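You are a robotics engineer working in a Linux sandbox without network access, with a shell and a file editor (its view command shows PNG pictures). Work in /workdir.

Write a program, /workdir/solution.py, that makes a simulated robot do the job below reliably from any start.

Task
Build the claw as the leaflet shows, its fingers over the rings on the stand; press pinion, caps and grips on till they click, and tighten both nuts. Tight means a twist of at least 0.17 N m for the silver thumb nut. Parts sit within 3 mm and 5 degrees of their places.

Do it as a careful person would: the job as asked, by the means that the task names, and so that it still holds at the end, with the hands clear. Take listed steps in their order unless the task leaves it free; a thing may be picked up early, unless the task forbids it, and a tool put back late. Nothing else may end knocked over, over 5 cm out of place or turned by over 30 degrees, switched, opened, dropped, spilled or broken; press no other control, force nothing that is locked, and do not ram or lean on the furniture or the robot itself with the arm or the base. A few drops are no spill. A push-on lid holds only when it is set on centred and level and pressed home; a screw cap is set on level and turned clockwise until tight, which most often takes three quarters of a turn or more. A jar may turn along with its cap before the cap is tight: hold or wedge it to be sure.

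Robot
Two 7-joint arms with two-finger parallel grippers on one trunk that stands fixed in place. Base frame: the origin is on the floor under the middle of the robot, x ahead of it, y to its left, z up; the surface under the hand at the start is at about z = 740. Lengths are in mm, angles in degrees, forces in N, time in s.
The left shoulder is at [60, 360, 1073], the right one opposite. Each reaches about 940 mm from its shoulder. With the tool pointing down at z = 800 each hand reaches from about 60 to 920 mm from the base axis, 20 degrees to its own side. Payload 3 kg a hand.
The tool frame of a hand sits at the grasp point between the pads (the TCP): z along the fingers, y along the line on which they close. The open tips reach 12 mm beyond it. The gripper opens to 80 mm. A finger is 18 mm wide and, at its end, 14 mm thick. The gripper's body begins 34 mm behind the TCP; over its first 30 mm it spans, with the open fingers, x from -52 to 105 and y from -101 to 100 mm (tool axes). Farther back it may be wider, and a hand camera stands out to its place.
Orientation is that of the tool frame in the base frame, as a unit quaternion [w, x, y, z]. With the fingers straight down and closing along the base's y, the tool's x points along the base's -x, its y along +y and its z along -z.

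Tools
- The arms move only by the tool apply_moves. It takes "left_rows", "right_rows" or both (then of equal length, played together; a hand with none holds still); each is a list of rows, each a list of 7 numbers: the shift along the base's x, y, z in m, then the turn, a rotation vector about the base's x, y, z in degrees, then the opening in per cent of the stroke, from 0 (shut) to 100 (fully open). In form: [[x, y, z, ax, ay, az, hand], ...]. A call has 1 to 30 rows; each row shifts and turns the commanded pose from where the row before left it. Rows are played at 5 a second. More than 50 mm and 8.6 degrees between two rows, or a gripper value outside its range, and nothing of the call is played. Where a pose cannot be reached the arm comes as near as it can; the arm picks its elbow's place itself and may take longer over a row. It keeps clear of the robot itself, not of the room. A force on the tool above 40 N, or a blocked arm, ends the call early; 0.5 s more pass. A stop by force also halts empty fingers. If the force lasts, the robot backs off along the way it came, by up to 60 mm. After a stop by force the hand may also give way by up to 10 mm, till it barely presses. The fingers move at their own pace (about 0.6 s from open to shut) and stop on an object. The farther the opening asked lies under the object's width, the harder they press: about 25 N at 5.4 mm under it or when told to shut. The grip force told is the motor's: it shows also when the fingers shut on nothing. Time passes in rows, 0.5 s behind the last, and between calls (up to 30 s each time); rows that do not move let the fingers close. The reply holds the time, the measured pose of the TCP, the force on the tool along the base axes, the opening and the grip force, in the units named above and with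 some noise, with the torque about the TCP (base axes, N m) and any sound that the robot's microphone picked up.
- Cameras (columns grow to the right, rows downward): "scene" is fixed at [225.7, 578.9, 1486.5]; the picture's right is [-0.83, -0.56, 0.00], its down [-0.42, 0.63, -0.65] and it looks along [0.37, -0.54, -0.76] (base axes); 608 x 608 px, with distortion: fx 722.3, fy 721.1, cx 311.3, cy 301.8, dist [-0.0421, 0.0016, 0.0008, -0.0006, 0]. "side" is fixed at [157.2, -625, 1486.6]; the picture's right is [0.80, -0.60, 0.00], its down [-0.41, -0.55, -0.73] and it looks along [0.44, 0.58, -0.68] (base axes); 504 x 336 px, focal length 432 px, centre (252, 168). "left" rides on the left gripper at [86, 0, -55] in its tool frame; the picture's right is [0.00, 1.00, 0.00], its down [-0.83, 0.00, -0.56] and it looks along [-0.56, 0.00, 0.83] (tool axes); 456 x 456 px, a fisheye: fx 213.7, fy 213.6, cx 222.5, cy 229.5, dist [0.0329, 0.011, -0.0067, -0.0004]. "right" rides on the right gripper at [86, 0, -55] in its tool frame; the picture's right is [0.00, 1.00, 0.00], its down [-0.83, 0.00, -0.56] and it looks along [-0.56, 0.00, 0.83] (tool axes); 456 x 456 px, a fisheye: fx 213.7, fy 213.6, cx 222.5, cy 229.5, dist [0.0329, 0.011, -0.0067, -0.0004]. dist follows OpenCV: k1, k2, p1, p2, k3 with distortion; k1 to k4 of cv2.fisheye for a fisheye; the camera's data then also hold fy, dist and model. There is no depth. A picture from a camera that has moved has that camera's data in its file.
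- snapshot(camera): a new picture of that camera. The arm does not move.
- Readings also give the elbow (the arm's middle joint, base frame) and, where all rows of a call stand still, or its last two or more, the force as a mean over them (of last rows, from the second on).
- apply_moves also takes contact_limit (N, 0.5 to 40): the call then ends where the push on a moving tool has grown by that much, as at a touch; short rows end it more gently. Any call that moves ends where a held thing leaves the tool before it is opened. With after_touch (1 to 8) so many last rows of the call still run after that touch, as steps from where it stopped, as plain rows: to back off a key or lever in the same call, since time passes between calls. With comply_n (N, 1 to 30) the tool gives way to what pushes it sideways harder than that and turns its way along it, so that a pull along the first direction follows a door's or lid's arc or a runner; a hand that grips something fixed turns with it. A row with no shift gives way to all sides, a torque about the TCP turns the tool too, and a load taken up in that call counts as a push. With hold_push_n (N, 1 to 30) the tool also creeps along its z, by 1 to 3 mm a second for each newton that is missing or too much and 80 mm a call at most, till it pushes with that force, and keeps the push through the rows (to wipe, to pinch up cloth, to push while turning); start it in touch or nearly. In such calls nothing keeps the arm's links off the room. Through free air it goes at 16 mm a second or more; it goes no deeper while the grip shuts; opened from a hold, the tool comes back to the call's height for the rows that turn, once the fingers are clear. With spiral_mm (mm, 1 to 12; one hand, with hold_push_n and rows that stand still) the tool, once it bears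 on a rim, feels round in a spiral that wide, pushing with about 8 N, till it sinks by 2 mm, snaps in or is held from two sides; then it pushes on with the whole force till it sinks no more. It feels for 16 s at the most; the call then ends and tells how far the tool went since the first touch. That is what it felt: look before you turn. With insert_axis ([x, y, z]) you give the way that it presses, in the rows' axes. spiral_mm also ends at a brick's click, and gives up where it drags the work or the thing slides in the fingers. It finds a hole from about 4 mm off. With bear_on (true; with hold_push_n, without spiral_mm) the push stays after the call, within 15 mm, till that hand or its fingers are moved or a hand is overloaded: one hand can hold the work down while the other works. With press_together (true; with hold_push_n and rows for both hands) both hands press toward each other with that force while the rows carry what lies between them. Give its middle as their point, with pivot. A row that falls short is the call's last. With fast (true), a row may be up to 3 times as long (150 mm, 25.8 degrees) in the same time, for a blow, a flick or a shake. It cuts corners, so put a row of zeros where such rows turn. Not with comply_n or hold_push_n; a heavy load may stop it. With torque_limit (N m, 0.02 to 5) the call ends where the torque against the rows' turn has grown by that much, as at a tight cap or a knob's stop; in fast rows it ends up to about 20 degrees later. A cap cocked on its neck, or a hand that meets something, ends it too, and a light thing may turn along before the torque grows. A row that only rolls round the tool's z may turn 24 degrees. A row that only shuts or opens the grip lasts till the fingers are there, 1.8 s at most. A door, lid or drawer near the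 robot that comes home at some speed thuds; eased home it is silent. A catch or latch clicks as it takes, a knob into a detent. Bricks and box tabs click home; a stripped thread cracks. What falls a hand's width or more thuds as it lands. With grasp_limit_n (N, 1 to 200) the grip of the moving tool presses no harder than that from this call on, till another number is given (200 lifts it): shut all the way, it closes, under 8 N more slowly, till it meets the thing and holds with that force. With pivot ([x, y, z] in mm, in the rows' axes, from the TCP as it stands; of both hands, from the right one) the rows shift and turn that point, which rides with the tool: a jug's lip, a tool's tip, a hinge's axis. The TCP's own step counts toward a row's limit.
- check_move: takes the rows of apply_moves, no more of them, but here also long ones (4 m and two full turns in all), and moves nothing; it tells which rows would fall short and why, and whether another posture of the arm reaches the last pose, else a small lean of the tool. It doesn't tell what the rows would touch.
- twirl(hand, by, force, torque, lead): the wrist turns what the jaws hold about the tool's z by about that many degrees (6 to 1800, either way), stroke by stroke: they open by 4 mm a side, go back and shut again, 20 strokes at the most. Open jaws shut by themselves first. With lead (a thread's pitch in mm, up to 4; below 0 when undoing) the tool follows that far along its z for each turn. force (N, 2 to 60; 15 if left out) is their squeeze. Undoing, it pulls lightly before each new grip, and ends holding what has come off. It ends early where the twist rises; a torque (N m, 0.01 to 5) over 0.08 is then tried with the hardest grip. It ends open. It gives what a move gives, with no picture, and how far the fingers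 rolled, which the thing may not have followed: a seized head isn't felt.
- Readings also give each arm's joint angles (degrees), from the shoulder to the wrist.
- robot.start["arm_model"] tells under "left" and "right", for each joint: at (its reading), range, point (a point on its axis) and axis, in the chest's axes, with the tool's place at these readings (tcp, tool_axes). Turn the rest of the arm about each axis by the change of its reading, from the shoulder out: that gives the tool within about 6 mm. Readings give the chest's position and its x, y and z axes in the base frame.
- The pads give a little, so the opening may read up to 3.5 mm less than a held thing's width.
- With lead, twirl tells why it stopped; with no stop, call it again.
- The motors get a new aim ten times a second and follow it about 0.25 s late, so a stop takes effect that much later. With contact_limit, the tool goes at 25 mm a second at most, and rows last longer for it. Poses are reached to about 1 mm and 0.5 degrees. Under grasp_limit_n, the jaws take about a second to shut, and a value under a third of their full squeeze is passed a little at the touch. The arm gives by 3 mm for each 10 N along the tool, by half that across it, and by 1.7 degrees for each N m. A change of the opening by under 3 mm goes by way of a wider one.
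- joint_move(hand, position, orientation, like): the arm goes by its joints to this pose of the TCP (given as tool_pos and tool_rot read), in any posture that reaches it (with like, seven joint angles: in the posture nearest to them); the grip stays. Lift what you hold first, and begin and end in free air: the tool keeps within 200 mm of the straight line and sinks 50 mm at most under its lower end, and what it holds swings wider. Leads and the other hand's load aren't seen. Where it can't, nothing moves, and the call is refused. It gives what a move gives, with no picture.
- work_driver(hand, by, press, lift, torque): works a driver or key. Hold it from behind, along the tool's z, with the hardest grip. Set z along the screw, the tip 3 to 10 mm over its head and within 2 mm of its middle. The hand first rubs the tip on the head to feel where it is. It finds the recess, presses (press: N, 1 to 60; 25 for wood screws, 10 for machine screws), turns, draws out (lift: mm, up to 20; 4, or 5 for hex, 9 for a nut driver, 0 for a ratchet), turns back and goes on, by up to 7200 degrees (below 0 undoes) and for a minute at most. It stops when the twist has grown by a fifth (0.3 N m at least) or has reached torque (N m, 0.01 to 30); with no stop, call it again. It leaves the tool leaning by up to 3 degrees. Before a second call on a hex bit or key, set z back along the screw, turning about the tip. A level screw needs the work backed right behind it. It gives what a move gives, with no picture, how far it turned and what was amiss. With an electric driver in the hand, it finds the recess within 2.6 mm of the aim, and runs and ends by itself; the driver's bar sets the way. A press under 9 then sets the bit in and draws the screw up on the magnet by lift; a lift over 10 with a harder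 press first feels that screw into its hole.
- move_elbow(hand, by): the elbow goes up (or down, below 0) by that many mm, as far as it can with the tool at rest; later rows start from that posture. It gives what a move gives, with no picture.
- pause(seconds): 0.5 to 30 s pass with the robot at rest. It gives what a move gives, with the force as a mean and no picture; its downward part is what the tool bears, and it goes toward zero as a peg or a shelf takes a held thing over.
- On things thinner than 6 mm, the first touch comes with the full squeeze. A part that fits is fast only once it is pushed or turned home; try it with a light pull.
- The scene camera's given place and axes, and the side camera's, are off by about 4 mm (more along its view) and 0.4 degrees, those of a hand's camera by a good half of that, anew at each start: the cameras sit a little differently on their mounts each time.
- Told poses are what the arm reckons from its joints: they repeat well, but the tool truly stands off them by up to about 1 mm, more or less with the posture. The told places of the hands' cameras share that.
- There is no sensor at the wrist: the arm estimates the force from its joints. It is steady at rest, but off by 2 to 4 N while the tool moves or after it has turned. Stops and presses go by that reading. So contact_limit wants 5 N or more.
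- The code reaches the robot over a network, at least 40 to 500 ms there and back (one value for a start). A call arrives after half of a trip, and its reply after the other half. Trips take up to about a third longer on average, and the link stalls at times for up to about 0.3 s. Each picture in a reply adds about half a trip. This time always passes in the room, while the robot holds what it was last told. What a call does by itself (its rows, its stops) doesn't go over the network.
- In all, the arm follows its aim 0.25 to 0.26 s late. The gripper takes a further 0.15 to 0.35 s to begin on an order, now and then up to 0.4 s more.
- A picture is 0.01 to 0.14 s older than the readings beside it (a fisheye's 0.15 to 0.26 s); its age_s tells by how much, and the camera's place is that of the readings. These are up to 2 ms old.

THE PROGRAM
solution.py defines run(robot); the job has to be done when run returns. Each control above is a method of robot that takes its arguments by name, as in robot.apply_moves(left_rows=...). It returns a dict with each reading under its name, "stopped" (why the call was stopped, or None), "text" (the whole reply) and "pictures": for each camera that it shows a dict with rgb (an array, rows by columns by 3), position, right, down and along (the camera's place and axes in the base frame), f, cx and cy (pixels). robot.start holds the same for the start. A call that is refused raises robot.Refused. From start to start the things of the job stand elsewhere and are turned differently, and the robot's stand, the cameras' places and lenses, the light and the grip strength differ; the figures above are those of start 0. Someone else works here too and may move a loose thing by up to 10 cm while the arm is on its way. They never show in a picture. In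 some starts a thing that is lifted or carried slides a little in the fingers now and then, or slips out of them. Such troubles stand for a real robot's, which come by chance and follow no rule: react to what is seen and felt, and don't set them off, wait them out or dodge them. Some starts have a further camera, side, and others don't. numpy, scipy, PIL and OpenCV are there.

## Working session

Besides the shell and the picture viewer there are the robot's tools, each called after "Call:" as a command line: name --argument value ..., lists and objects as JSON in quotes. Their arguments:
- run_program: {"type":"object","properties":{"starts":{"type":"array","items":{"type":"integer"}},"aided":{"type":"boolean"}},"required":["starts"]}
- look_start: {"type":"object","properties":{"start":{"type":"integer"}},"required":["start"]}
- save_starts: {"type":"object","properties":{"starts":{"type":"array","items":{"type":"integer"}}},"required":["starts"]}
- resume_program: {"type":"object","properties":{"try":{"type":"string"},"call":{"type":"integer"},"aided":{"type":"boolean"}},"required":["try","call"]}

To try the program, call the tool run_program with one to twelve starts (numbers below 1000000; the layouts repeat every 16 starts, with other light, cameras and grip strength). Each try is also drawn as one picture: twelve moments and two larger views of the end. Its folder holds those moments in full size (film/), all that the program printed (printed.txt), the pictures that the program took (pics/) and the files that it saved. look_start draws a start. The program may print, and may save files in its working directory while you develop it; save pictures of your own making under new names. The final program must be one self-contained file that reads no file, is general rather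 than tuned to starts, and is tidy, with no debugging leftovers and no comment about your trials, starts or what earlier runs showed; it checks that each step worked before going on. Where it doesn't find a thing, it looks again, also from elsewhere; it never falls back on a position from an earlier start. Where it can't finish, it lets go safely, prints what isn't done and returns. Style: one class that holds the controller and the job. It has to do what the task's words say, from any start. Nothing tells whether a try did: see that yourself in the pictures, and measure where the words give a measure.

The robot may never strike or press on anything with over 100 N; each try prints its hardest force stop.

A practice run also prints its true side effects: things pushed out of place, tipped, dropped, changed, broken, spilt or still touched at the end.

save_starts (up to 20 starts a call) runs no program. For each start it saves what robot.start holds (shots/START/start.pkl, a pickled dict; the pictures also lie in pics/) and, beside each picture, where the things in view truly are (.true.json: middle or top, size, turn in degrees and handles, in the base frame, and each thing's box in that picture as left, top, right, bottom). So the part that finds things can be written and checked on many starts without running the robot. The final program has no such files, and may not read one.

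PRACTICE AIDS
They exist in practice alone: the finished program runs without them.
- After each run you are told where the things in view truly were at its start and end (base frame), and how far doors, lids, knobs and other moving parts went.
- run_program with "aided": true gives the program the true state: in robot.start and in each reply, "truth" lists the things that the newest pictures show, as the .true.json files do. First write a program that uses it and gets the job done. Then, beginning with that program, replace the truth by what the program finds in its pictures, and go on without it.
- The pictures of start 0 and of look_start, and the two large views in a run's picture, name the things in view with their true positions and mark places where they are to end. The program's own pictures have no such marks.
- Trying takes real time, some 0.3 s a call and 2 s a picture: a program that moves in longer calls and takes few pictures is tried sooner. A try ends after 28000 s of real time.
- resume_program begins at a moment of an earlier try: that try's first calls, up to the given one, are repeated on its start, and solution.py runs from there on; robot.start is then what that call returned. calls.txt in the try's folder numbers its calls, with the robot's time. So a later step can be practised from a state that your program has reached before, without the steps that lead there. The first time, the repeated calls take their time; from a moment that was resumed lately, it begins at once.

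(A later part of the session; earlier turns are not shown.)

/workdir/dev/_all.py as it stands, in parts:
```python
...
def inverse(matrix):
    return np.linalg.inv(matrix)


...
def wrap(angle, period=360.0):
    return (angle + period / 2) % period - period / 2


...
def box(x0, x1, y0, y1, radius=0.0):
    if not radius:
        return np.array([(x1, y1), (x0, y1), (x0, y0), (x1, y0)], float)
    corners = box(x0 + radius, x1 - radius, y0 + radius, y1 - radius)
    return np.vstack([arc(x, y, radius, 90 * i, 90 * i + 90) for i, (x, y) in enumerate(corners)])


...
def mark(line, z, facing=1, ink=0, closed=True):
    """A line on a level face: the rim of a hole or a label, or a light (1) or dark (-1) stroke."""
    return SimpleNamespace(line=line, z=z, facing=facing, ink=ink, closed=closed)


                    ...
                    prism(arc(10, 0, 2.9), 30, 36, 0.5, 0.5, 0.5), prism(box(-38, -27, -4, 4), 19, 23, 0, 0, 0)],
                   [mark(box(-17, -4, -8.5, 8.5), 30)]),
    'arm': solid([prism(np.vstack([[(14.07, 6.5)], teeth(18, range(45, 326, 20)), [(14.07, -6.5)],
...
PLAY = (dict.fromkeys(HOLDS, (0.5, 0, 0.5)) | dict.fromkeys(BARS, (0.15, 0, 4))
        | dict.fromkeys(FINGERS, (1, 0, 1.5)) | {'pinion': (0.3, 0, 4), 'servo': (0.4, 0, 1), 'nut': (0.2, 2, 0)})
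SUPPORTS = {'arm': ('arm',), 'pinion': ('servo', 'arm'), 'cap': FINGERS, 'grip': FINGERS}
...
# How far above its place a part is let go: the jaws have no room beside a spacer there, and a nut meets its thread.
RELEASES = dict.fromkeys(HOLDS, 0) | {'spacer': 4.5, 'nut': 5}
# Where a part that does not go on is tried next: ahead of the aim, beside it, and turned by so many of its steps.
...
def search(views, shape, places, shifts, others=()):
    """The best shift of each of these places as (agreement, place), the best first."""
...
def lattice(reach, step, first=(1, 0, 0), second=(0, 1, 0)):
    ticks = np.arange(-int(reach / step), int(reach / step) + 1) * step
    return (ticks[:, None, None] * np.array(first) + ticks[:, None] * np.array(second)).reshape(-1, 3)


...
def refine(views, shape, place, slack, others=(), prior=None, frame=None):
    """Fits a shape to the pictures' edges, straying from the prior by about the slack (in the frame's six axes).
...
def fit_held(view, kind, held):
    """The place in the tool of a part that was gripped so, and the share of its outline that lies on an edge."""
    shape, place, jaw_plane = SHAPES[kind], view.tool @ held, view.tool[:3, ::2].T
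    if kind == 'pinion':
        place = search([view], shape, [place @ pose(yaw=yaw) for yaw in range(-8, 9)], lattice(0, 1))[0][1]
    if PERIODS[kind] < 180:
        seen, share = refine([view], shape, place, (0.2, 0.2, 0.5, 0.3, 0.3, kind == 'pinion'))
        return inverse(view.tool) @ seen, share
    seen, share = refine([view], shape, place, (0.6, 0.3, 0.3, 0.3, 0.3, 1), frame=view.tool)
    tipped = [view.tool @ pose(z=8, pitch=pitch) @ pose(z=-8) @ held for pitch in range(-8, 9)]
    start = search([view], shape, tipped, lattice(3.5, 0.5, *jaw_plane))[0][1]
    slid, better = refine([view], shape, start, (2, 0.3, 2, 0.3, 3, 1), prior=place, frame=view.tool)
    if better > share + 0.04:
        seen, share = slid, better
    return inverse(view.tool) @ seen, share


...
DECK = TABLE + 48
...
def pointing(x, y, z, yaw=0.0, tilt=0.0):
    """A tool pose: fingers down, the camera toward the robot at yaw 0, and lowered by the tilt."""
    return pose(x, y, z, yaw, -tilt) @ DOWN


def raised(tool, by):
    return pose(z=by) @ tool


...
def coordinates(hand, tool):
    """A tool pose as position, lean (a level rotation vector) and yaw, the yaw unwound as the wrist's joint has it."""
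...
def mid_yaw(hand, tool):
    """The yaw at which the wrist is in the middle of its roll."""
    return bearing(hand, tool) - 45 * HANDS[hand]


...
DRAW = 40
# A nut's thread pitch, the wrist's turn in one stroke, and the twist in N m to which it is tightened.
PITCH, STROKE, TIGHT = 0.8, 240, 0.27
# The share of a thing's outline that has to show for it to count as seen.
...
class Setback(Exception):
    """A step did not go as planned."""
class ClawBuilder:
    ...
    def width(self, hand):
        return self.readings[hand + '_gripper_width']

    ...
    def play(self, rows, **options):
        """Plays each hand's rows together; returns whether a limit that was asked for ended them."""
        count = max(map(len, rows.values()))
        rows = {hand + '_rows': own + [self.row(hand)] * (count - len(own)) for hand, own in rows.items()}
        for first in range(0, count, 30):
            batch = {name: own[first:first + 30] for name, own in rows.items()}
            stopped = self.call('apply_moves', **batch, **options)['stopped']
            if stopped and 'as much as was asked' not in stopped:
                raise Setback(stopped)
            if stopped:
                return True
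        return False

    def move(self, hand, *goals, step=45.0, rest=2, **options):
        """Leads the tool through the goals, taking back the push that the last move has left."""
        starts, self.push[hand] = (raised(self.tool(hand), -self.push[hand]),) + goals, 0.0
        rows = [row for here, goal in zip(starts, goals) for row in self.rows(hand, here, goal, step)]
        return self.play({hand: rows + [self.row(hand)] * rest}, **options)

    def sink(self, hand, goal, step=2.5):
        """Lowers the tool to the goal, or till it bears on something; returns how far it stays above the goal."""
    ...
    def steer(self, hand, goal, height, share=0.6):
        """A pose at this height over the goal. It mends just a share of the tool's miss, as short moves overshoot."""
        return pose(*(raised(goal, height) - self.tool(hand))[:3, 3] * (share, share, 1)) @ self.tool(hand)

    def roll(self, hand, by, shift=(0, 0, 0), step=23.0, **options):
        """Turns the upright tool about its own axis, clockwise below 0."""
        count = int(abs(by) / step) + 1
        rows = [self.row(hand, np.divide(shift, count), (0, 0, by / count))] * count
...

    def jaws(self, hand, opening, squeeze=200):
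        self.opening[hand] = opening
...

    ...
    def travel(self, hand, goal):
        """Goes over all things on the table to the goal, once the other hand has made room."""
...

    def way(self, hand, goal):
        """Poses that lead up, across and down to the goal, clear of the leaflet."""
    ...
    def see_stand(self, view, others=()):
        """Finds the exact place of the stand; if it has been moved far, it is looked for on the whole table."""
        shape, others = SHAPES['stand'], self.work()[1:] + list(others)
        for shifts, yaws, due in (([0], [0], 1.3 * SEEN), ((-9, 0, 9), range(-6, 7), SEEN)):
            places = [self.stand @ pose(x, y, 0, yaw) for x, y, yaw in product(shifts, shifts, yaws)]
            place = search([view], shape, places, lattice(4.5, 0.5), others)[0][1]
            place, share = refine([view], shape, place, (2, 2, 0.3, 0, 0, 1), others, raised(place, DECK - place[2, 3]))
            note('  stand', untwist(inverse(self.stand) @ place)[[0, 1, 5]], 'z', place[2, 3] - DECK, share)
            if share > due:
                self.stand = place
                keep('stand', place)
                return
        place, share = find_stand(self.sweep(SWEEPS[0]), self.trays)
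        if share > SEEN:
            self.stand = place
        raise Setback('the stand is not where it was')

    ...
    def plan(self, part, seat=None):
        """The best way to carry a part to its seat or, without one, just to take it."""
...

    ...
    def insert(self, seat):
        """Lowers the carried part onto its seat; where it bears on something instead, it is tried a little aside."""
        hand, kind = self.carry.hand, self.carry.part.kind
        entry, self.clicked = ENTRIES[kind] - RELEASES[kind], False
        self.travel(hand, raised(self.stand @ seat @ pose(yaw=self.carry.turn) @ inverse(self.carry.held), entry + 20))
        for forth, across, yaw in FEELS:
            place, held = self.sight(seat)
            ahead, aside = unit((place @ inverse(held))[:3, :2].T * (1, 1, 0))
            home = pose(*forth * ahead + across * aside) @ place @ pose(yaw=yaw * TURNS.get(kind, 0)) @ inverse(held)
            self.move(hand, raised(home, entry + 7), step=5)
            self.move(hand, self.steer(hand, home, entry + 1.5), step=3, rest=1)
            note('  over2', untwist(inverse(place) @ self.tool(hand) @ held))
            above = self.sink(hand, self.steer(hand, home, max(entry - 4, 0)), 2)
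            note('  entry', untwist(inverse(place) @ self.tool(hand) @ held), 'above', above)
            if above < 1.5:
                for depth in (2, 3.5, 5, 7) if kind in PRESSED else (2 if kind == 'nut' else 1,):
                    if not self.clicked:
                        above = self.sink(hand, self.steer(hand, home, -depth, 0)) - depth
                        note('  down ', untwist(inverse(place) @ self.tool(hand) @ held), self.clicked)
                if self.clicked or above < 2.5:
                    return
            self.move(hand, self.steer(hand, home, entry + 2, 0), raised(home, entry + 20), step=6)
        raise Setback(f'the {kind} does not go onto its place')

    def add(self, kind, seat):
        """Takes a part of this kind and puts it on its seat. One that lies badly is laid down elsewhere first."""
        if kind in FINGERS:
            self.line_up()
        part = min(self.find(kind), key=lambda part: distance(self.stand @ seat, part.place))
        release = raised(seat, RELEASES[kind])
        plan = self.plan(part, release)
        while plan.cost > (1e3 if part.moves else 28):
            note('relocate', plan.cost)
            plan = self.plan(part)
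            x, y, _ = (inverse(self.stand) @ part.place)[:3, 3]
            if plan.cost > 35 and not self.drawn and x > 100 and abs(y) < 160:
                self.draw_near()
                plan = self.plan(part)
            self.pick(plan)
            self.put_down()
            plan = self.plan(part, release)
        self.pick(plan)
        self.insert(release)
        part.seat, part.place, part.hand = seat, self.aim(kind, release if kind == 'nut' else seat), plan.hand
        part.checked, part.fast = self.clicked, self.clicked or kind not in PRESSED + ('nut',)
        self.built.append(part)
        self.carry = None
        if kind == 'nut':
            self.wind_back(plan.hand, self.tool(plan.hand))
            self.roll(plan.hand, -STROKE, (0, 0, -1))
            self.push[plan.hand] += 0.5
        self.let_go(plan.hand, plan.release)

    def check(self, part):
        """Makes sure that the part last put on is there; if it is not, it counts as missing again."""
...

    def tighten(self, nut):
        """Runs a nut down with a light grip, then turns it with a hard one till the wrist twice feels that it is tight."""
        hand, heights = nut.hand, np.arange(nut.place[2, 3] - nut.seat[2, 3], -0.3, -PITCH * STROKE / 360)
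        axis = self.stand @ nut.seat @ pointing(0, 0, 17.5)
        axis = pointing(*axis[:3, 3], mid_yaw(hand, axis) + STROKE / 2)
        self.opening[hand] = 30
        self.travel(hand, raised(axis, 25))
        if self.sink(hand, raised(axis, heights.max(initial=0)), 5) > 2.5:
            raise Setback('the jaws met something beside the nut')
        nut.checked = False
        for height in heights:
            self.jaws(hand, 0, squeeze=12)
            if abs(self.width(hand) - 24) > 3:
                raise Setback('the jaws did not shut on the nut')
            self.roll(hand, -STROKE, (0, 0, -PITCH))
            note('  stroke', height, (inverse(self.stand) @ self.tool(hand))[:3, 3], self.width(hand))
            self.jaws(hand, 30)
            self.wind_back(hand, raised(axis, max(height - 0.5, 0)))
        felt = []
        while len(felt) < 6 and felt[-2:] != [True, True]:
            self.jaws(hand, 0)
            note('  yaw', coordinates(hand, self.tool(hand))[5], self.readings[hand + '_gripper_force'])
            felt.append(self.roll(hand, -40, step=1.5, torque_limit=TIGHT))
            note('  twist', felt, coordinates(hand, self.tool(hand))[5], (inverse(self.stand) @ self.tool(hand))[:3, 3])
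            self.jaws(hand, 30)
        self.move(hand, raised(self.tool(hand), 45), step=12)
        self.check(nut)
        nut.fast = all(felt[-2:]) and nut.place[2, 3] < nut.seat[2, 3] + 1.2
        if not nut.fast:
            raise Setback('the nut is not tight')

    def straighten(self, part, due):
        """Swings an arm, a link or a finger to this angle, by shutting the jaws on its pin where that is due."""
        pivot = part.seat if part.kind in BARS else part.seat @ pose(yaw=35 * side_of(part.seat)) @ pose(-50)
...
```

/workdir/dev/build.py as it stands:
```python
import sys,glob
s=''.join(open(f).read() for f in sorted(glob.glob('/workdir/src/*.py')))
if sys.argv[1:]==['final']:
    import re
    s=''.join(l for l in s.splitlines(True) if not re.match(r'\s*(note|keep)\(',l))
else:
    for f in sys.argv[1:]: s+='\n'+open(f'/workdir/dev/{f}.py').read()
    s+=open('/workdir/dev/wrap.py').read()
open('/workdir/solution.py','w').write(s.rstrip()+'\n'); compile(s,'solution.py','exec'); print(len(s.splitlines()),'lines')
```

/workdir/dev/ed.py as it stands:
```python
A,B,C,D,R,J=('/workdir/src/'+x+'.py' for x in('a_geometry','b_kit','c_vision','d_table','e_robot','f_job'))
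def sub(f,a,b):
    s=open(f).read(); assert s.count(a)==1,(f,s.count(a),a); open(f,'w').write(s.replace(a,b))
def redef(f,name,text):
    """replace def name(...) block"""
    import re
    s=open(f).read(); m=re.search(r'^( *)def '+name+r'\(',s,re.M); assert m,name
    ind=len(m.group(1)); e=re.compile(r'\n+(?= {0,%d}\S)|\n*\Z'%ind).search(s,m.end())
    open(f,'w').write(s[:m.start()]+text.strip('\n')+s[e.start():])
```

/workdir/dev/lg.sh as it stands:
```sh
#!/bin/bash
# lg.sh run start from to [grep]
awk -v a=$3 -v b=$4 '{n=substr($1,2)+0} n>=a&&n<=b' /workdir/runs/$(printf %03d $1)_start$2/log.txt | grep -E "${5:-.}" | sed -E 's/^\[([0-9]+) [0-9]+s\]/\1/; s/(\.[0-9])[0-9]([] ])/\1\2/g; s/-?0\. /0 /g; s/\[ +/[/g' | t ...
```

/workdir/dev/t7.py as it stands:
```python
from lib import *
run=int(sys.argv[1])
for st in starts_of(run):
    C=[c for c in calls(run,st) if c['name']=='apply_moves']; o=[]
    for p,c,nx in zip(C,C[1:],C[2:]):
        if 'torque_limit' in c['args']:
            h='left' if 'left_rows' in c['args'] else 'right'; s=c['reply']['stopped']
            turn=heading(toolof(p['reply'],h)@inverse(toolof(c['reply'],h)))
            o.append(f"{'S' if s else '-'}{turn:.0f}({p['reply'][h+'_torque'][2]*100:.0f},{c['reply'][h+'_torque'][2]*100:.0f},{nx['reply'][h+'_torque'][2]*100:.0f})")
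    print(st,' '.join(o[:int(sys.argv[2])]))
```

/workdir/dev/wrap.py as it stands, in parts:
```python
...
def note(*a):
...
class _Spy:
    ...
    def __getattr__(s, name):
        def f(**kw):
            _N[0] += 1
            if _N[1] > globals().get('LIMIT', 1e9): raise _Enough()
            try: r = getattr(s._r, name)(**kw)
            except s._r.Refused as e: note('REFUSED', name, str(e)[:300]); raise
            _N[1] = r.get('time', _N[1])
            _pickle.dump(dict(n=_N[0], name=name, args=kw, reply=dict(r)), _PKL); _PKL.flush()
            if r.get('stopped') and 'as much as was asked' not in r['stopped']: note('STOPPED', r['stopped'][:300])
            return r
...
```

```bash
cd /workdir/dev; cat > e.py <<'EOF'
from ed import *
sub(J,"'as much as was asked' not in stopped","'asked' not in stopped")
sub('/workdir/dev/wrap.py',"'as much as was asked' not in","'asked' not in")
sub(B,"[mark(box(-17, -4, -8.5, 8.5), 30)]","[mark(box(-17.2, -3.8, -8.7, 8.7), 30.3)]")
sub(B,"{'spacer': 4.5, 'nut': 5}","{'spacer': 5, 'nut': 5}")
sub(C,"(0.6, 0.3, 0.3, 0.3, 0.3, 1), frame=view.tool)","(0.2 if kind == 'servo' else 0.6, 0.3, 0.3, 0.3, 0.3, 1), frame=view.tool)")
sub(J,"(2 if kind == 'nut' else 1,)","(2 if kind == 'nut' else 0.3,)")
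sub(J,"""            place = search([view], shape, places, lattice(4.5, 0.5), others)[0][1]
            place, share = refine([view], shape, place, (2, 2, 0.3, 0, 0, 1), others, raised(place, DECK - place[2, 3]))
""","""            starts = self.stand, search([view], shape, places, lattice(4.5, 0.5), others)[0][1]
            fits = [refine([view], shape, start, (2, 2, 0.3, 0, 0, 1), others, raised(start, DECK - start[2, 3]))
                    for start in starts]
            place, share = max(fits, key=lambda fit: fit[1])
""")
sub(J,"""# A nut's thread pitch, the wrist's turn in one stroke, and the twist in N m to which it is tightened.
PITCH, STROKE, TIGHT = 0.8, 240, 0.27""","""# The wrist's turn in one stroke, how far a nut sinks by that, and the twist in N m to which it is tightened.
STROKE, LEAD, TIGHT = 240, 0.533, 0.3""")
sub(J,"""            self.push[plan.hand] += 0.5
""","""            self.push[plan.hand] += 1 - LEAD
            part.rise = RELEASES[kind] - LEAD
""")
redef(J,'wind_back','''
    def wind_back(self, hand, goal):
        """Rolls the tool to where a stroke begins, and shifts it to the goal on the way."""
        tool = self.tool(hand)
        self.roll(hand, mid_yaw(hand, tool) + STROKE / 2 - coordinates(hand, tool)[5], (goal - tool)[:3, 3])
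''')
redef(J,'tighten','''
    def tighten(self, nut):
        """Runs a nut down with a light grip and tightens it with a hard one, four times over as the twist reads roughly."""
        hand, axis = nut.hand, self.stand @ nut.seat @ pointing(0, 0, 17.5)
        axis = pointing(*axis[:3, 3], mid_yaw(hand, axis) + STROKE / 2)
        self.opening[hand] = 30
        self.travel(hand, raised(axis, 25))
        nut.checked = False
        if self.sink(hand, self.steer(hand, axis, nut.rise), 5) > 2.5:
            raise Setback('the jaws met something beside the nut')
        while nut.rise > LEAD:
            self.jaws(hand, 0, squeeze=12)
            if abs(self.width(hand) - 24) > 3:
                raise Setback('the jaws did not shut on the nut')
            self.roll(hand, -STROKE, (0, 0, -1.5 * LEAD))
            nut.rise -= LEAD
            note('  stroke', nut.rise, (inverse(self.stand) @ self.tool(hand))[:3, 3], self.width(hand))
            self.jaws(hand, 30)
            self.wind_back(hand, self.steer(hand, axis, nut.rise, 0.4))
        felt = []
        while felt.count(True) < 4 and felt.count(False) < 5:
            self.jaws(hand, 0)
            note('  yaw', coordinates(hand, self.tool(hand))[5], self.readings[hand + '_gripper_force'])
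            felt.append(self.roll(hand, -40, step=1.5, torque_limit=TIGHT))
            note('  twist', felt, coordinates(hand, self.tool(hand))[5], (inverse(self.stand) @ self.tool(hand))[:3, 3])
            self.jaws(hand, 30)
        self.move(hand, raised(self.tool(hand), 45), step=12)
        self.check(nut)
        nut.rise = max((nut.place - nut.seat)[2, 3], 0)
        nut.fast = felt.count(True) == 4 and nut.rise < 1.2
        if not nut.fast:
            raise Setback('the nut is not tight')
''')
EOF
python e.py; python build.py x3; for s in 24 29 30; do ./lg.sh 12 $s 80 125 "pinion|over2|entry|down|built" | awk '/===== 3/{p=1} /built link|link/{p=0} p' | head -26; done
```

```text
1741 lines
84 ===== 3 pinion
84 pick pinion right cost 1.7 at [718. -106. 744.] grasp [0 0 21.2] tool [0 0 58.] open 10 10
94 built servo [-0.7 -0.1 0 0.1] 0.59
94 built arm [0.2 -0.1 0 0.1] 0.73
96 over2 [-0.4 0.2 9.5 -0.1 -0.0 -0.0]
97 entry [0.1 -0.6 6.2 -0.2 0.0 -0.0] above 2.24
99 built servo [-1.1 0.2 0 0.2] 0.61
99 built arm [0.1 -0.0 0 -0.1] 0.73
101 over2 [-0.8 -1.0 9.9 0.2 -0.0 5.8 ]
102 entry [-0.7 -0.4 3.5 0.2 -0.0 5.8 ] above -0.46
103 down [-0.8 -1.3 0.3 0.2 -0.0 5.8 ] True
118 over2 [0.2 0.3 10.8 0.1 -0.4 -0.2]
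119 entry [0.1 0.1 5.1 0.1 -0.4 -0.2] above 0.0
120 down [0.4 0.2 -0.5 0.0 -0.1 -0.3] False
90 ===== 3 pinion
90 pick pinion right cost 1.8 at [501. -268. 740.] grasp [0 0 21.2] tool [0 0 68.] open 10 10
100 built servo [-0.7 -1.0 0 0.2] 0.48
100 built arm [0.2 0.1 0 0.0] 0.75
102 over2 [0.3 0 9.3 -0.1 0.2 0.2]
103 entry [-0.2 -0.2 5.8 -0.1 0.2 0.2] above 1.83
105 built servo [-0.6 -1.2 0 0.5] 0.49
105 built arm [0.2 0.0 0 0.0] 0.74
107 over2 [-1.2 -0.6 8.8 0.3 -0.0 5.7 ]
108 entry [-1. -0.9 5.6 0.1 0.0 5.7 ] above 1.69
110 built servo [-0.8 -0.1 0 0.4] 0.59
110 built arm [0.3 -0.1 0 0.2] 0.74
112 over2 [1.1 0.6 9.9 -0.1 -0.1 -5.6]
113 entry [0.3 0.0 5.8 -0.2 -0.0 -5.6] above 1.8
115 built servo [-0.9 0.3 0 -0.4] 0.51
115 built arm [0.1 0.0 0 0.0] 0.75
117 over2 [-0.9 0.7 9.6 0.2 0.2 -3.2]
118 entry [-0.9 1.0 3.6 0.2 0.2 -3.2] above -0.39
119 down [-0.5 0.3 0.0 0 0.2 -3.2] True
96 ===== 3 pinion
96 pick pinion right cost 1.7 at [623. -320 740.] grasp [0 0 21.2] tool [0 0 59.] open 10 10
106 built servo [-0.8 -1.3 0 0.0] 0.44
106 built arm [0.0 -0.2 0 -0.1] 0.76
108 over2 [-0.0 -0.7 9.8 0.2 0.1 0.1]
109 entry [-0.4 -0.0 5.8 0.0 0.2 0.1] above 1.83
111 built servo [-0.9 0.0 0 -0.1] 0.32
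111 built arm [0.0 -0.2 0 -0.2] 0.78
113 over2 [-0.6 -0.1 9.9 -0.0 0.1 5.7]
114 entry [-0.8 -0.5 4.0 -0.0 0.1 5.7] above 0.05
115 down [-0.7 -0.3 0.0 -0.0 0.1 5.7] True
```

```bash
cd /workdir/dev; python - <<'EOF'
from ed import *
sub(B,"'servo': (0.4, 0, 1)","'servo': (0.2, 0, 0.6)")
EOF
python build.py x3
```

```text
1741 lines
```

Call:
run_program --starts '[16,17,18,20,21,23,24,25,26,27,28,31]' --aided true

```text
start 16: the program ran to its end; ended at 1149 s after 572 calls; force stops 0; side effects: none; picture: runs/013_start16/film.png
truly, at the start (base frame, mm): claw body middle [698.0, -60.0, 775.0], turned -91.0 degrees; blue servo middle [656.0, -245.0, 762.0], turned -143.0 degrees; geared arm middle [514.0, 133.0, 752.0], turned -103.0 degrees; straight link middle [845.0, 188.0, 752.0], turned -171.0 degrees; left claw finger middle [703.0, 211.0, 755.0], turned -169.0 degrees; short brass spacer middle [464.0, -282.0, 745.0], turned -92.0 degrees; geared arm middle [612.0, 162.0, 756.0], turned -90.0 degrees; straight link middle [477.0, 28.0, 752.0], turned -78.0 degrees; right claw finger middle [576.0, 325.0, 751.0], turned -99.0 degrees; short brass spacer middle [506.0, -322.0, 745.0], turned -94.0 degrees; claw cover middle [722.0, -334.0, 754.0], turned -90.0 degrees; red pinion middle [751.0, -189.0, 752.0], turned 158.0 degrees; push-on cap middle [650.0, -440.0, 746.0], turned 2.0 degrees; push-on cap middle [398.0, -269.0, 746.0], turned 110.0 degrees; rubber grip middle [753.0, 95.0, 753.0], turned 88.0 degrees; silver thumb nut middle [636.0, -377.0, 750.0], turned -107.0 degrees
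truly, at the end (base frame, mm): claw body middle [698.0, -60.0, 775.0], turned -90.0 degrees; blue servo middle [613.0, -93.0, 776.0], turned -90.0 degrees; geared arm middle [668.0, -89.0, 800.0], turned -126.0 degrees; straight link middle [711.0, -86.0, 800.0], turned -126.0 degrees; left claw finger middle [744.0, -27.0, 807.0], turned -90.0 degrees; geared arm middle [668.0, -31.0, 800.0], turned -55.0 degrees; straight link middle [712.0, -35.0, 800.0], turned -55.0 degrees; right claw finger middle [743.0, -95.0, 807.0], turned -90.0 degrees; claw cover middle [665.0, -61.0, 800.0], turned 91.0 degrees; red pinion middle [629.0, -93.0, 796.0], turned -91.0 degrees; push-on cap middle [693.0, -108.0, 810.0], turned 30.0 degrees; push-on cap middle [694.0, -13.0, 810.0], turned 141.0 degrees; rubber grip middle [792.0, -82.0, 814.0], turned 42.0 degrees; silver thumb nut middle [709.0, -60.0, 809.0], turned -112.0 degrees; push-on cap middle [731.0, -101.0, 810.0], turned -25.0 degrees; push-on cap middle [732.0, -21.0, 810.0], turned -78.0 degrees
The claw is built.

start 17: the program ran to its end; ended at 1092 s after 547 calls; force stops 0; side effects: none; picture: runs/013_start17/film.png
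truly, at the start (base frame, mm): claw body middle [688.0, -3.0, 775.0], turned -86.0 degrees; blue servo middle [729.0, -366.0, 758.0], turned 168.0 degrees; geared arm middle [494.0, 200.0, 752.0], turned -145.0 degrees; straight link middle [496.0, 359.0, 752.0], turned -4.0 degrees; left claw finger middle [750.0, 298.0, 755.0], turned -73.0 degrees; short brass spacer middle [634.0, -348.0, 745.0], turned -138.0 degrees; geared arm middle [644.0, 213.0, 756.0], turned 60.0 degrees; straight link middle [506.0, 105.0, 752.0], turned 55.0 degrees; right claw finger middle [764.0, 185.0, 755.0], turned 138.0 degrees; short brass spacer middle [567.0, -164.0, 749.0], turned 80.0 degrees; claw cover middle [722.0, -284.0, 754.0], turned -90.0 degrees; red pinion middle [509.0, -85.0, 748.0], turned -35.0 degrees; push-on cap middle [527.0, -33.0, 746.0], turned -59.0 degrees; push-on cap middle [486.0, -227.0, 746.0], turned -31.0 degrees; rubber grip middle [629.0, -260.0, 753.0], turned -102.0 degrees; silver thumb nut middle [769.0, -223.0, 750.0], turned 47.0 degrees
truly, at the end (base frame, mm): claw body middle [683.0, 0.0, 775.0], turned -84.0 degrees; blue servo middle [603.0, -41.0, 776.0], turned -83.0 degrees; geared arm middle [657.0, -32.0, 800.0], turned -119.0 degrees; straight link middle [699.0, -23.0, 800.0], turned -119.0 degrees; left claw finger middle [724.0, 39.0, 807.0], turned -84.0 degrees; geared arm middle [650.0, 26.0, 800.0], turned -48.0 degrees; straight link middle [694.0, 27.0, 800.0], turned -49.0 degrees; right claw finger middle [732.0, -28.0, 807.0], turned -83.0 degrees; claw cover middle [650.0, -3.0, 800.0], turned 96.0 degrees; red pinion middle [618.0, -39.0, 796.0], turned 97.0 degrees; push-on cap middle [713.0, 44.0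, 810.0], turned -21.0 degrees; push-on cap middle [674.0, 47.0, 810.0], turned 8.0 degrees; rubber grip middle [779.0, -8.0, 814.0], turned -141.0 degrees; silver thumb nut middle [605.0, -8.0, 809.0], turned 159.0 degrees; push-on cap middle [721.0, -35.0, 810.0], turned 95.0 degrees; push-on cap middle [685.0, -47.0, 810.0], turned 41.0 degrees
The claw is built.

start 18: the program ran to its end; ended at 1352 s after 614 calls; force stops 0; side effects: none; picture: runs/013_start18/film.png
truly, at the start (base frame, mm): claw body middle [673.0, 40.0, 775.0], turned -90.0 degrees; blue servo middle [891.0, -218.0, 758.0], turned -101.0 degrees; geared arm middle [612.0, 328.0, 756.0], turned -90.0 degrees; straight link middle [496.0, 203.0, 752.0], turned -103.0 degrees; left claw finger middle [737.0, 304.0, 755.0], turned -49.0 degrees; short brass spacer middle [602.0, -315.0, 745.0], turned 88.0 degrees; geared arm middle [497.0, 109.0, 752.0], turned 140.0 degrees; straight link middle [730.0, 445.0, 752.0], turned -129.0 degrees; right claw finger middle [725.0, 193.0, 755.0], turned 87.0 degrees; short brass spacer middle [748.0, -312.0, 745.0], turned 24.0 degrees; claw cover middle [722.0, -234.0, 754.0], turned -90.0 degrees; red pinion middle [600.0, -108.0, 752.0], turned 4.0 degrees; push-on cap middle [709.0, -84.0, 750.0], turned -115.0 degrees; push-on cap middle [486.0, -144.0, 746.0], turned -180.0 degrees; rubber grip middle [544.0, -321.0, 749.0], turned -13.0 degrees; silver thumb nut middle [629.0, -266.0, 750.0], turned 42.0 degrees
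truly, at the end (base frame, mm): claw body middle [673.0, 40.0, 775.0], turned -89.0 degrees; blue servo middle [588.0, 5.0, 776.0], turned -89.0 degrees; geared arm middle [643.0, 10.0, 800.0], turned -125.0 degrees; straight link middle [686.0, 65.0, 800.0], turned -55.0 degrees; left claw finger middle [717.0, 73.0, 807.0], turned -90.0 degrees; geared arm middle [642.0, 68.0, 800.0], turned -54.0 degrees; straight link middle [686.0, 14.0, 800.0], turned -125.0 degrees; right claw finger middle [718.0, 6.0, 807.0], turned -89.0 degrees; claw cover middle [639.0, 38.0, 800.0], turned 91.0 degrees; red pinion middle [604.0, 6.0, 796.0], turned 129.0 degrees; push-on cap middle [707.0, 0.0, 810.0], turned -91.0 degrees; push-on cap middle [669.0, -8.0, 810.0], turned -178.0 degrees; rubber grip middle [767.0, 20.0, 814.0], turned -26.0 degrees; silver thumb nut middle [684.0, 40.0, 809.0], turned -4.0 degrees; push-on cap middle [668.0, 87.0, 810.0], turned -116.0 degrees; push-on cap middle [706.0, 79.0, 810.0], turned 105.0 degrees
The claw is built.

start 20: the program ran to its end; ended at 1066 s after 463 calls; force stops 0; side effects: none; picture: runs/013_start20/film.png
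truly, at the start (base frame, mm): claw body middle [673.0, -67.0, 775.0], turned -89.0 degrees; blue servo middle [585.0, -472.0, 758.0], turned -55.0 degrees; geared arm middle [609.0, 362.0, 752.0], turned 70.0 degrees; straight link middle [509.0, 194.0, 752.0], turned 114.0 degrees; left claw finger middle [731.0, 201.0, 755.0], turned -90.0 degrees; short brass spacer middle [790.0, -256.0, 749.0], turned 149.0 degrees; geared arm middle [426.0, 210.0, 752.0], turned 155.0 degrees; straight link middle [753.0, 258.0, 756.0], turned 97.0 degrees; right claw finger middle [650.0, 119.0, 755.0], turned 81.0 degrees; short brass spacer middle [750.0, -398.0, 745.0], turned 179.0 degrees; claw cover middle [722.0, -334.0, 754.0], turned -90.0 degrees; red pinion middle [680.0, -417.0, 748.0], turned -168.0 degrees; push-on cap middle [508.0, -290.0, 746.0], turned -96.0 degrees; push-on cap middle [892.0, -292.0, 746.0], turned 62.0 degrees; rubber grip middle [516.0, -47.0, 749.0], turned 32.0 degrees; silver thumb nut middle [628.0, -204.0, 750.0], turned 7.0 degrees
truly, at the end (base frame, mm): claw body middle [673.0, -63.0, 775.0], turned -90.0 degrees; blue servo middle [588.0, -96.0, 776.0], turned -90.0 degrees; geared arm middle [643.0, -92.0, 800.0], turned -124.0 degrees; straight link middle [686.0, -38.0, 800.0], turned -54.0 degrees; left claw finger middle [718.0, -30.0, 807.0], turned -91.0 degrees; geared arm middle [643.0, -34.0, 800.0], turned -53.0 degrees; straight link middle [687.0, -89.0, 800.0], turned -124.0 degrees; right claw finger middle [719.0, -96.0, 807.0], turned -90.0 degrees; claw cover middle [640.0, -64.0, 800.0], turned 90.0 degrees; red pinion middle [603.0, -96.0, 796.0], turned -18.0 degrees; push-on cap middle [668.0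, -15.0, 810.0], turned -66.0 degrees; push-on cap middle [892.0, -292.0, 746.0], turned 62.0 degrees; rubber grip middle [516.0, -47.0, 749.0], turned 32.0 degrees; silver thumb nut middle [594.0, -64.0, 809.0], turned 94.0 degrees; push-on cap middle [708.0, -103.0, 810.0], turned -68.0 degrees; push-on cap middle [706.0, -23.0, 810.0], turned -57.0 degrees
Stopped because the jaws find no good hold on the part. Not done: cap, grip, grip, fingers over the rings.

start 21: the program ran to its end; ended at 1705 s after 750 calls; force stops 0; side effects: none; picture: runs/013_start21/film.png
truly, at the start (base frame, mm): claw body middle [673.0, 40.0, 775.0], turned -90.0 degrees; blue servo middle [475.0, -52.0, 758.0], turned 32.0 degrees; geared arm middle [640.0, 286.0, 756.0], turned -172.0 degrees; straight link middle [496.0, 112.0, 752.0], turned 13.0 degrees; left claw finger middle [809.0, 370.0, 751.0], turned -143.0 degrees; short brass spacer middle [615.0, -209.0, 749.0], turned 106.0 degrees; geared arm middle [659.0, 427.0, 752.0], turned 34.0 degrees; straight link middle [493.0, 419.0, 752.0], turned -26.0 degrees; right claw finger middle [737.0, 172.0, 755.0], turned 74.0 degrees; short brass spacer middle [520.0, -199.0, 745.0], turned 98.0 degrees; claw cover middle [722.0, -234.0, 754.0], turned -90.0 degrees; red pinion middle [863.0, -240.0, 748.0], turned -65.0 degrees; push-on cap middle [482.0, -311.0, 746.0], turned 146.0 degrees; push-on cap middle [748.0, -170.0, 750.0], turned -170.0 degrees; rubber grip middle [671.0, -316.0, 749.0], turned -58.0 degrees; silver thumb nut middle [584.0, -299.0, 748.0], turned -166.0 degrees
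truly, at the end (base frame, mm): claw body middle [674.0, 41.0, 775.0], turned -91.0 degrees; blue servo middle [588.0, 10.0, 776.0], turned -91.0 degrees; geared arm middle [644.0, 70.0, 800.0], turned -57.0 degrees; straight link middle [687.0, 66.0, 800.0], turned -57.0 degrees; left claw finger middle [720.0, 73.0, 807.0], turned -92.0 degrees; geared arm middle [643.0, 13.0, 800.0], turned -126.0 degrees; straight link middle [686.0, 16.0, 800.0], turned -127.0 degrees; right claw finger middle [718.0, 7.0, 807.0], turned -91.0 degrees; claw cover middle [640.0, 42.0, 800.0], turned 89.0 degrees; red pinion middle [604.0, 10.0, 796.0], turned -54.0 degrees; push-on cap middle [668.0, -6.0, 810.0], turned 175.0 degrees; push-on cap middle [706.0, 1.0, 810.0], turned -157.0 degrees; rubber grip middle [768.0, 19.0, 814.0], turned -104.0 degrees; silver thumb nut middle [685.0, 41.0, 809.0], turned -176.0 degrees; push-on cap middle [708.0, 80.0, 810.0], turned -47.0 degrees; push-on cap middle [671.0, 88.0, 810.0], turned -165.0 degrees
time limit

start 23: the program ran to its end; ended at 1189 s after 577 calls; force stops 0; side effects: none; picture: runs/013_start23/film.png
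truly, at the start (base frame, mm): claw body middle [667.0, 22.0, 775.0], turned -90.0 degrees; blue servo middle [743.0, -175.0, 762.0], turned 77.0 degrees; geared arm middle [632.0, 466.0, 752.0], turned 23.0 degrees; straight link middle [451.0, -5.0, 752.0], turned 135.0 degrees; left claw finger middle [725.0, 311.0, 755.0], turned -88.0 degrees; short brass spacer middle [536.0, -106.0, 745.0], turned -4.0 degrees; geared arm middle [611.0, 264.0, 756.0], turned 110.0 degrees; straight link middle [443.0, 279.0, 752.0], turned -15.0 degrees; right claw finger middle [728.0, 232.0, 755.0], turned -88.0 degrees; short brass spacer middle [514.0, 142.0, 745.0], turned 89.0 degrees; claw cover middle [722.0, -234.0, 754.0], turned -90.0 degrees; red pinion middle [585.0, -145.0, 752.0], turned 33.0 degrees; push-on cap middle [735.0, 132.0, 746.0], turned 19.0 degrees; push-on cap middle [782.0, -307.0, 746.0], turned -108.0 degrees; rubber grip middle [520.0, -244.0, 749.0], turned 151.0 degrees; silver thumb nut middle [787.0, -123.0, 750.0], turned 68.0 degrees
truly, at the end (base frame, mm): claw body middle [668.0, 23.0, 775.0], turned -88.0 degrees; blue servo middle [585.0, -12.0, 776.0], turned -88.0 degrees; geared arm middle [639.0, -7.0, 800.0], turned -125.0 degrees; straight link middle [680.0, 50.0, 800.0], turned -51.0 degrees; left claw finger middle [711.0, 59.0, 807.0], turned -89.0 degrees; geared arm middle [637.0, 52.0, 800.0], turned -50.0 degrees; straight link middle [682.0, -2.0, 800.0], turned -125.0 degrees; right claw finger middle [714.0, -9.0, 807.0], turned -87.0 degrees; claw cover middle [635.0, 22.0, 800.0], turned 92.0 degrees; red pinion middle [600.0, -11.0, 796.0], turned 167.0 degrees; push-on cap middle [700.0, 65.0, 810.0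], turned 36.0 degrees; push-on cap middle [665.0, -25.0, 810.0], turned -121.0 degrees; rubber grip middle [763.0, 7.0, 814.0], turned 79.0 degrees; silver thumb nut middle [589.0, 20.0, 809.0], turned -153.0 degrees; push-on cap middle [661.0, 72.0, 810.0], turned 47.0 degrees; push-on cap middle [703.0, -16.0, 810.0], turned -47.0 degrees
The claw is built.

start 24: the program ran to its end; ended at 1581 s after 683 calls; force stops 0; side effects: none; picture: runs/013_start24/film.png
truly, at the start (base frame, mm): claw body middle [734.0, 56.0, 775.0], turned -92.0 degrees; blue servo middle [676.0, -94.0, 762.0], turned -170.0 degrees; geared arm middle [542.0, 395.0, 752.0], turned -162.0 degrees; straight link middle [506.0, -48.0, 752.0], turned -149.0 degrees; left claw finger middle [715.0, 336.0, 755.0], turned 94.0 degrees; short brass spacer middle [626.0, -208.0, 749.0], turned 94.0 degrees; geared arm middle [544.0, 278.0, 752.0], turned -23.0 degrees; straight link middle [682.0, 189.0, 756.0], turned -45.0 degrees; right claw finger middle [782.0, 209.0, 755.0], turned -90.0 degrees; short brass spacer middle [568.0, 83.0, 745.0], turned 80.0 degrees; claw cover middle [772.0, -234.0, 754.0], turned -90.0 degrees; red pinion middle [719.0, -106.0, 752.0], turned 162.0 degrees; push-on cap middle [791.0, -177.0, 750.0], turned 137.0 degrees; push-on cap middle [782.0, -64.0, 746.0], turned -64.0 degrees; rubber grip middle [804.0, -281.0, 753.0], turned 26.0 degrees; silver thumb nut middle [531.0, -188.0, 746.0], turned 63.0 degrees
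truly, at the end (base frame, mm): claw body middle [735.0, 56.0, 775.0], turned -93.0 degrees; blue servo middle [648.0, 28.0, 776.0], turned -93.0 degrees; geared arm middle [703.0, 29.0, 800.0], turned -128.0 degrees; straight link middle [747.0, 30.0, 800.0], turned -127.0 degrees; left claw finger middle [782.0, 89.0, 807.0], turned -91.0 degrees; geared arm middle [706.0, 86.0, 800.0], turned -58.0 degrees; straight link middle [750.0, 81.0, 800.0], turned -57.0 degrees; right claw finger middle [778.0, 21.0, 807.0], turned -91.0 degrees; short brass spacer middle [746.0, 55.0, 793.0], turned 104.0 degrees; claw cover middle [701.0, 57.0, 800.0], turned 87.0 degrees; red pinion middle [664.0, 27.0, 796.0], turned -57.0 degrees; push-on cap middle [733.0, 103.0, 810.0], turned -90.0 degrees; push-on cap middle [771.0, 95.0, 810.0], turned -95.0 degrees; rubber grip middle [831.0, 75.0, 814.0], turned 98.0 degrees; silver thumb nut middle [656.0, 60.0, 809.0], turned 157.0 degrees; push-on cap middle [728.0, 9.0, 810.0], turned -24.0 degrees
The claw is built.

start 25: the program ran to its end; ended at 1690 s after 687 calls; force stops 0; side effects: none; picture: runs/013_start25/film.png
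truly, at the start (base frame, mm): claw body middle [723.0, -10.0, 775.0], turned -90.0 degrees; blue servo middle [658.0, -146.0, 762.0], turned 133.0 degrees; geared arm middle [531.0, 120.0, 752.0], turned 11.0 degrees; straight link middle [584.0, 356.0, 752.0], turned -38.0 degrees; left claw finger middle [810.0, 178.0, 755.0], turned 67.0 degrees; short brass spacer middle [741.0, -367.0, 745.0], turned 172.0 degrees; geared arm middle [662.0, 174.0, 756.0], turned 98.0 degrees; straight link middle [507.0, 18.0, 752.0], turned 114.0 degrees; right claw finger middle [831.0, 359.0, 751.0], turned -116.0 degrees; short brass spacer middle [870.0, -80.0, 745.0], turned 4.0 degrees; claw cover middle [772.0, -284.0, 754.0], turned -90.0 degrees; red pinion middle [653.0, -367.0, 748.0], turned 131.0 degrees; push-on cap middle [550.0, -90.0, 746.0], turned -77.0 degrees; push-on cap middle [584.0, -380.0, 746.0], turned -11.0 degrees; rubber grip middle [475.0, -206.0, 749.0], turned -64.0 degrees; silver thumb nut middle [503.0, -103.0, 746.0], turned 129.0 degrees
truly, at the end (base frame, mm): claw body middle [686.0, -10.0, 775.0], turned -88.0 degrees; blue servo middle [602.0, -45.0, 776.0], turned -88.0 degrees; geared arm middle [657.0, -40.0, 800.0], turned -123.0 degrees; straight link middle [700.0, -35.0, 800.0], turned -123.0 degrees; left claw finger middle [729.0, 26.0, 807.0], turned -88.0 degrees; geared arm middle [655.0, 18.0, 800.0], turned -51.0 degrees; straight link middle [698.0, 16.0, 800.0], turned -51.0 degrees; right claw finger middle [732.0, -41.0, 807.0], turned -87.0 degrees; claw cover middle [653.0, -11.0, 800.0], turned 92.0 degrees; red pinion middle [618.0, -45.0, 796.0], turned -86.0 degrees; push-on cap middle [721.0, -48.0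, 810.0], turned -45.0 degrees; push-on cap middle [680.0, 38.0, 810.0], turned 20.0 degrees; rubber grip middle [781.0, -26.0, 814.0], turned -137.0 degrees; silver thumb nut middle [607.0, -13.0, 809.0], turned -156.0 degrees; push-on cap middle [718.0, 32.0, 810.0], turned -56.0 degrees; push-on cap middle [684.0, -57.0, 810.0], turned -25.0 degrees
The claw is built.

start 26: the program ran to its end; ended at 1456 s after 639 calls; force stops 0; side effects: none; picture: runs/013_start26/film.png
truly, at the start (base frame, mm): claw body middle [794.0, 34.0, 775.0], turned -90.0 degrees; blue servo middle [934.0, -275.0, 758.0], turned -76.0 degrees; geared arm middle [662.0, 420.0, 752.0], turned 24.0 degrees; straight link middle [604.0, 53.0, 752.0], turned -116.0 degrees; left claw finger middle [844.0, 244.0, 755.0], turned 84.0 degrees; short brass spacer middle [679.0, -332.0, 745.0], turned -170.0 degrees; geared arm middle [712.0, 262.0, 756.0], turned -90.0 degrees; straight link middle [700.0, 320.0, 756.0], turned 95.0 degrees; right claw finger middle [546.0, 238.0, 751.0], turned -25.0 degrees; short brass spacer middle [540.0, -214.0, 745.0], turned 80.0 degrees; claw cover middle [822.0, -234.0, 754.0], turned -90.0 degrees; red pinion middle [888.0, 168.0, 752.0], turned -113.0 degrees; push-on cap middle [794.0, 136.0, 746.0], turned -52.0 degrees; push-on cap middle [775.0, -139.0, 750.0], turned -124.0 degrees; rubber grip middle [788.0, 188.0, 753.0], turned 134.0 degrees; silver thumb nut middle [747.0, -322.0, 746.0], turned -108.0 degrees
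truly, at the end (base frame, mm): claw body middle [757.0, 38.0, 775.0], turned -89.0 degrees; blue servo middle [673.0, 3.0, 776.0], turned -89.0 degrees; geared arm middle [727.0, 7.0, 800.0], turned -125.0 degrees; straight link middle [771.0, 12.0, 800.0], turned -126.0 degrees; left claw finger middle [801.0, 72.0, 807.0], turned -89.0 degrees; geared arm middle [726.0, 66.0, 800.0], turned -54.0 degrees; straight link middle [770.0, 63.0, 800.0], turned -54.0 degrees; right claw finger middle [803.0, 3.0, 807.0], turned -89.0 degrees; claw cover middle [723.0, 37.0, 800.0], turned 91.0 degrees; red pinion middle [688.0, 4.0, 796.0], turned 128.0 degrees; push-on cap middle [790.0, 78.0, 810.0], turned -21.0 degrees; push-on cap middle [791.0, -3.0, 810.0], turned -5.0 degrees; rubber grip middle [851.0, 59.0, 814.0], turned 30.0 degrees; silver thumb nut middle [768.0, 38.0, 809.0], turned -77.0 degrees; push-on cap middle [753.0, -11.0, 810.0], turned -44.0 degrees; push-on cap middle [752.0, 84.0, 810.0], turned -28.0 degrees
The claw is built.

start 27: the program ran to its end; ended at 1484 s after 636 calls; force stops 0; side effects: none; picture: runs/013_start27/film.png
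truly, at the start (base frame, mm): claw body middle [733.0, 0.0, 775.0], turned -90.0 degrees; blue servo middle [655.0, -173.0, 762.0], turned -49.0 degrees; geared arm middle [538.0, 216.0, 752.0], turned 33.0 degrees; straight link middle [527.0, 49.0, 752.0], turned 81.0 degrees; left claw finger middle [766.0, 229.0, 755.0], turned -165.0 degrees; short brass spacer middle [545.0, -22.0, 745.0], turned -42.0 degrees; geared arm middle [676.0, 193.0, 756.0], turned -76.0 degrees; straight link middle [579.0, 310.0, 752.0], turned 133.0 degrees; right claw finger middle [788.0, 405.0, 751.0], turned -137.0 degrees; short brass spacer middle [840.0, -100.0, 745.0], turned -94.0 degrees; claw cover middle [772.0, -284.0, 754.0], turned -90.0 degrees; red pinion middle [518.0, -130.0, 748.0], turned -122.0 degrees; push-on cap middle [684.0, -423.0, 746.0], turned 28.0 degrees; push-on cap middle [677.0, -114.0, 746.0], turned 119.0 degrees; rubber grip middle [602.0, -368.0, 749.0], turned -40.0 degrees; silver thumb nut middle [612.0, -320.0, 750.0], turned 86.0 degrees
truly, at the end (base frame, mm): claw body middle [697.0, 3.0, 775.0], turned -89.0 degrees; blue servo middle [612.0, -30.0, 776.0], turned -89.0 degrees; geared arm middle [667.0, -26.0, 800.0], turned -125.0 degrees; straight link middle [710.0, 29.0, 800.0], turned -55.0 degrees; left claw finger middle [742.0, 37.0, 807.0], turned -89.0 degrees; geared arm middle [666.0, 32.0, 800.0], turned -54.0 degrees; straight link middle [710.0, -22.0, 800.0], turned -124.0 degrees; right claw finger middle [743.0, -29.0, 807.0], turned -89.0 degrees; claw cover middle [663.0, 2.0, 800.0], turned 91.0 degrees; red pinion middle [628.0, -30.0, 796.0], turned -18.0 degrees; push-on cap middle [693.0, -44.0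, 810.0], turned 59.0 degrees; push-on cap middle [730.0, 43.0, 810.0], turned -29.0 degrees; rubber grip middle [792.0, -15.0, 814.0], turned -84.0 degrees; silver thumb nut middle [618.0, 2.0, 809.0], turned 133.0 degrees; push-on cap middle [731.0, -36.0, 810.0], turned 137.0 degrees; push-on cap middle [692.0, 50.0, 810.0], turned -56.0 degrees
The claw is built.

start 28: the program ran to its end; ended at 1130 s after 563 calls; force stops 0; side effects: none; picture: runs/013_start28/film.png
truly, at the start (base frame, mm): claw body middle [722.0, -6.0, 775.0], turned -92.0 degrees; blue servo middle [470.0, -75.0, 758.0], turned -75.0 degrees; geared arm middle [643.0, 229.0, 756.0], turned 44.0 degrees; straight link middle [752.0, 250.0, 756.0], turned 103.0 degrees; left claw finger middle [680.0, 371.0, 751.0], turned 52.0 degrees; short brass spacer middle [773.0, 129.0, 749.0], turned -76.0 degrees; geared arm middle [513.0, 167.0, 752.0], turned 105.0 degrees; straight link middle [672.0, 163.0, 756.0], turned -93.0 degrees; right claw finger middle [781.0, 173.0, 755.0], turned -90.0 degrees; short brass spacer middle [830.0, -232.0, 749.0], turned 158.0 degrees; claw cover middle [772.0, -284.0, 754.0], turned -90.0 degrees; red pinion middle [667.0, -370.0, 748.0], turned 42.0 degrees; push-on cap middle [622.0, -253.0, 750.0], turned -27.0 degrees; push-on cap middle [655.0, -300.0, 750.0], turned 26.0 degrees; rubber grip middle [841.0, -156.0, 753.0], turned -20.0 degrees; silver thumb nut middle [499.0, -210.0, 746.0], turned -11.0 degrees
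truly, at the end (base frame, mm): claw body middle [725.0, 0.0, 775.0], turned -87.0 degrees; blue servo middle [642.0, -37.0, 776.0], turned -87.0 degrees; geared arm middle [693.0, 27.0, 800.0], turned -51.0 degrees; straight link middle [740.0, -25.0, 800.0], turned -122.0 degrees; left claw finger middle [768.0, 36.0, 807.0], turned -87.0 degrees; geared arm middle [697.0, -31.0, 800.0], turned -123.0 degrees; straight link middle [737.0, 26.0, 800.0], turned -51.0 degrees; right claw finger middle [772.0, -31.0, 807.0], turned -86.0 degrees; claw cover middle [692.0, -2.0, 800.0], turned 93.0 degrees; red pinion middle [658.0, -36.0, 796.0], turned -158.0 degrees; push-on cap middle [761.0, -38.0, 810.0], turned -129.0 degrees; push-on cap middle [723.0, -48.0, 810.0], turned 43.0 degrees; rubber grip middle [818.0, 25.0, 814.0], turned -1.0 degrees; silver thumb nut middle [736.0, 0.0, 809.0], turned -31.0 degrees; push-on cap middle [756.0, 42.0, 810.0], turned -23.0 degrees; push-on cap middle [718.0, 47.0, 810.0], turned -54.0 degrees
The claw is built.

start 31: the program ran to its end; ended at 1593 s after 730 calls; force stops 0; side effects: none; picture: runs/013_start31/film.png
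truly, at the start (base frame, mm): claw body middle [679.0, 55.0, 775.0], turned -87.0 degrees; blue servo middle [387.0, -165.0, 758.0], turned 168.0 degrees; geared arm middle [785.0, 406.0, 752.0], turned 53.0 degrees; straight link middle [406.0, 254.0, 752.0], turned 83.0 degrees; left claw finger middle [731.0, 301.0, 755.0], turned -90.0 degrees; short brass spacer middle [645.0, -300.0, 745.0], turned -126.0 degrees; geared arm middle [485.0, 75.0, 752.0], turned -1.0 degrees; straight link middle [715.0, 173.0, 756.0], turned -108.0 degrees; right claw finger middle [731.0, 223.0, 755.0], turned -90.0 degrees; short brass spacer middle [614.0, -370.0, 745.0], turned -54.0 degrees; claw cover middle [722.0, -234.0, 754.0], turned -90.0 degrees; red pinion middle [714.0, -114.0, 752.0], turned -46.0 degrees; push-on cap middle [612.0, -321.0, 746.0], turned -47.0 degrees; push-on cap middle [474.0, -55.0, 746.0], turned -164.0 degrees; rubber grip middle [715.0, -169.0, 753.0], turned 68.0 degrees; silver thumb nut middle [586.0, -210.0, 750.0], turned -61.0 degrees
truly, at the end (base frame, mm): claw body middle [678.0, 57.0, 775.0], turned -86.0 degrees; blue servo middle [596.0, 19.0, 776.0], turned -86.0 degrees; geared arm middle [650.0, 26.0, 800.0], turned -123.0 degrees; straight link middle [693.0, 32.0, 800.0], turned -123.0 degrees; left claw finger middle [722.0, 92.0, 807.0], turned -87.0 degrees; geared arm middle [647.0, 84.0, 800.0], turned -51.0 degrees; straight link middle [690.0, 83.0, 800.0], turned -52.0 degrees; right claw finger middle [725.0, 26.0, 807.0], turned -86.0 degrees; claw cover middle [645.0, 54.0, 800.0], turned 94.0 degrees; red pinion middle [611.0, 20.0, 796.0], turned 93.0 degrees; push-on cap middle [677.0, 9.0, 810.0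], turned -14.0 degrees; push-on cap middle [714.0, 19.0, 810.0], turned -122.0 degrees; rubber grip middle [772.0, 81.0, 814.0], turned 42.0 degrees; silver thumb nut middle [689.0, 58.0, 809.0], turned -53.0 degrees; push-on cap middle [710.0, 98.0, 810.0], turned -34.0 degrees; push-on cap middle [671.0, 103.0, 810.0], turned -82.0 degrees
The claw is built.
```

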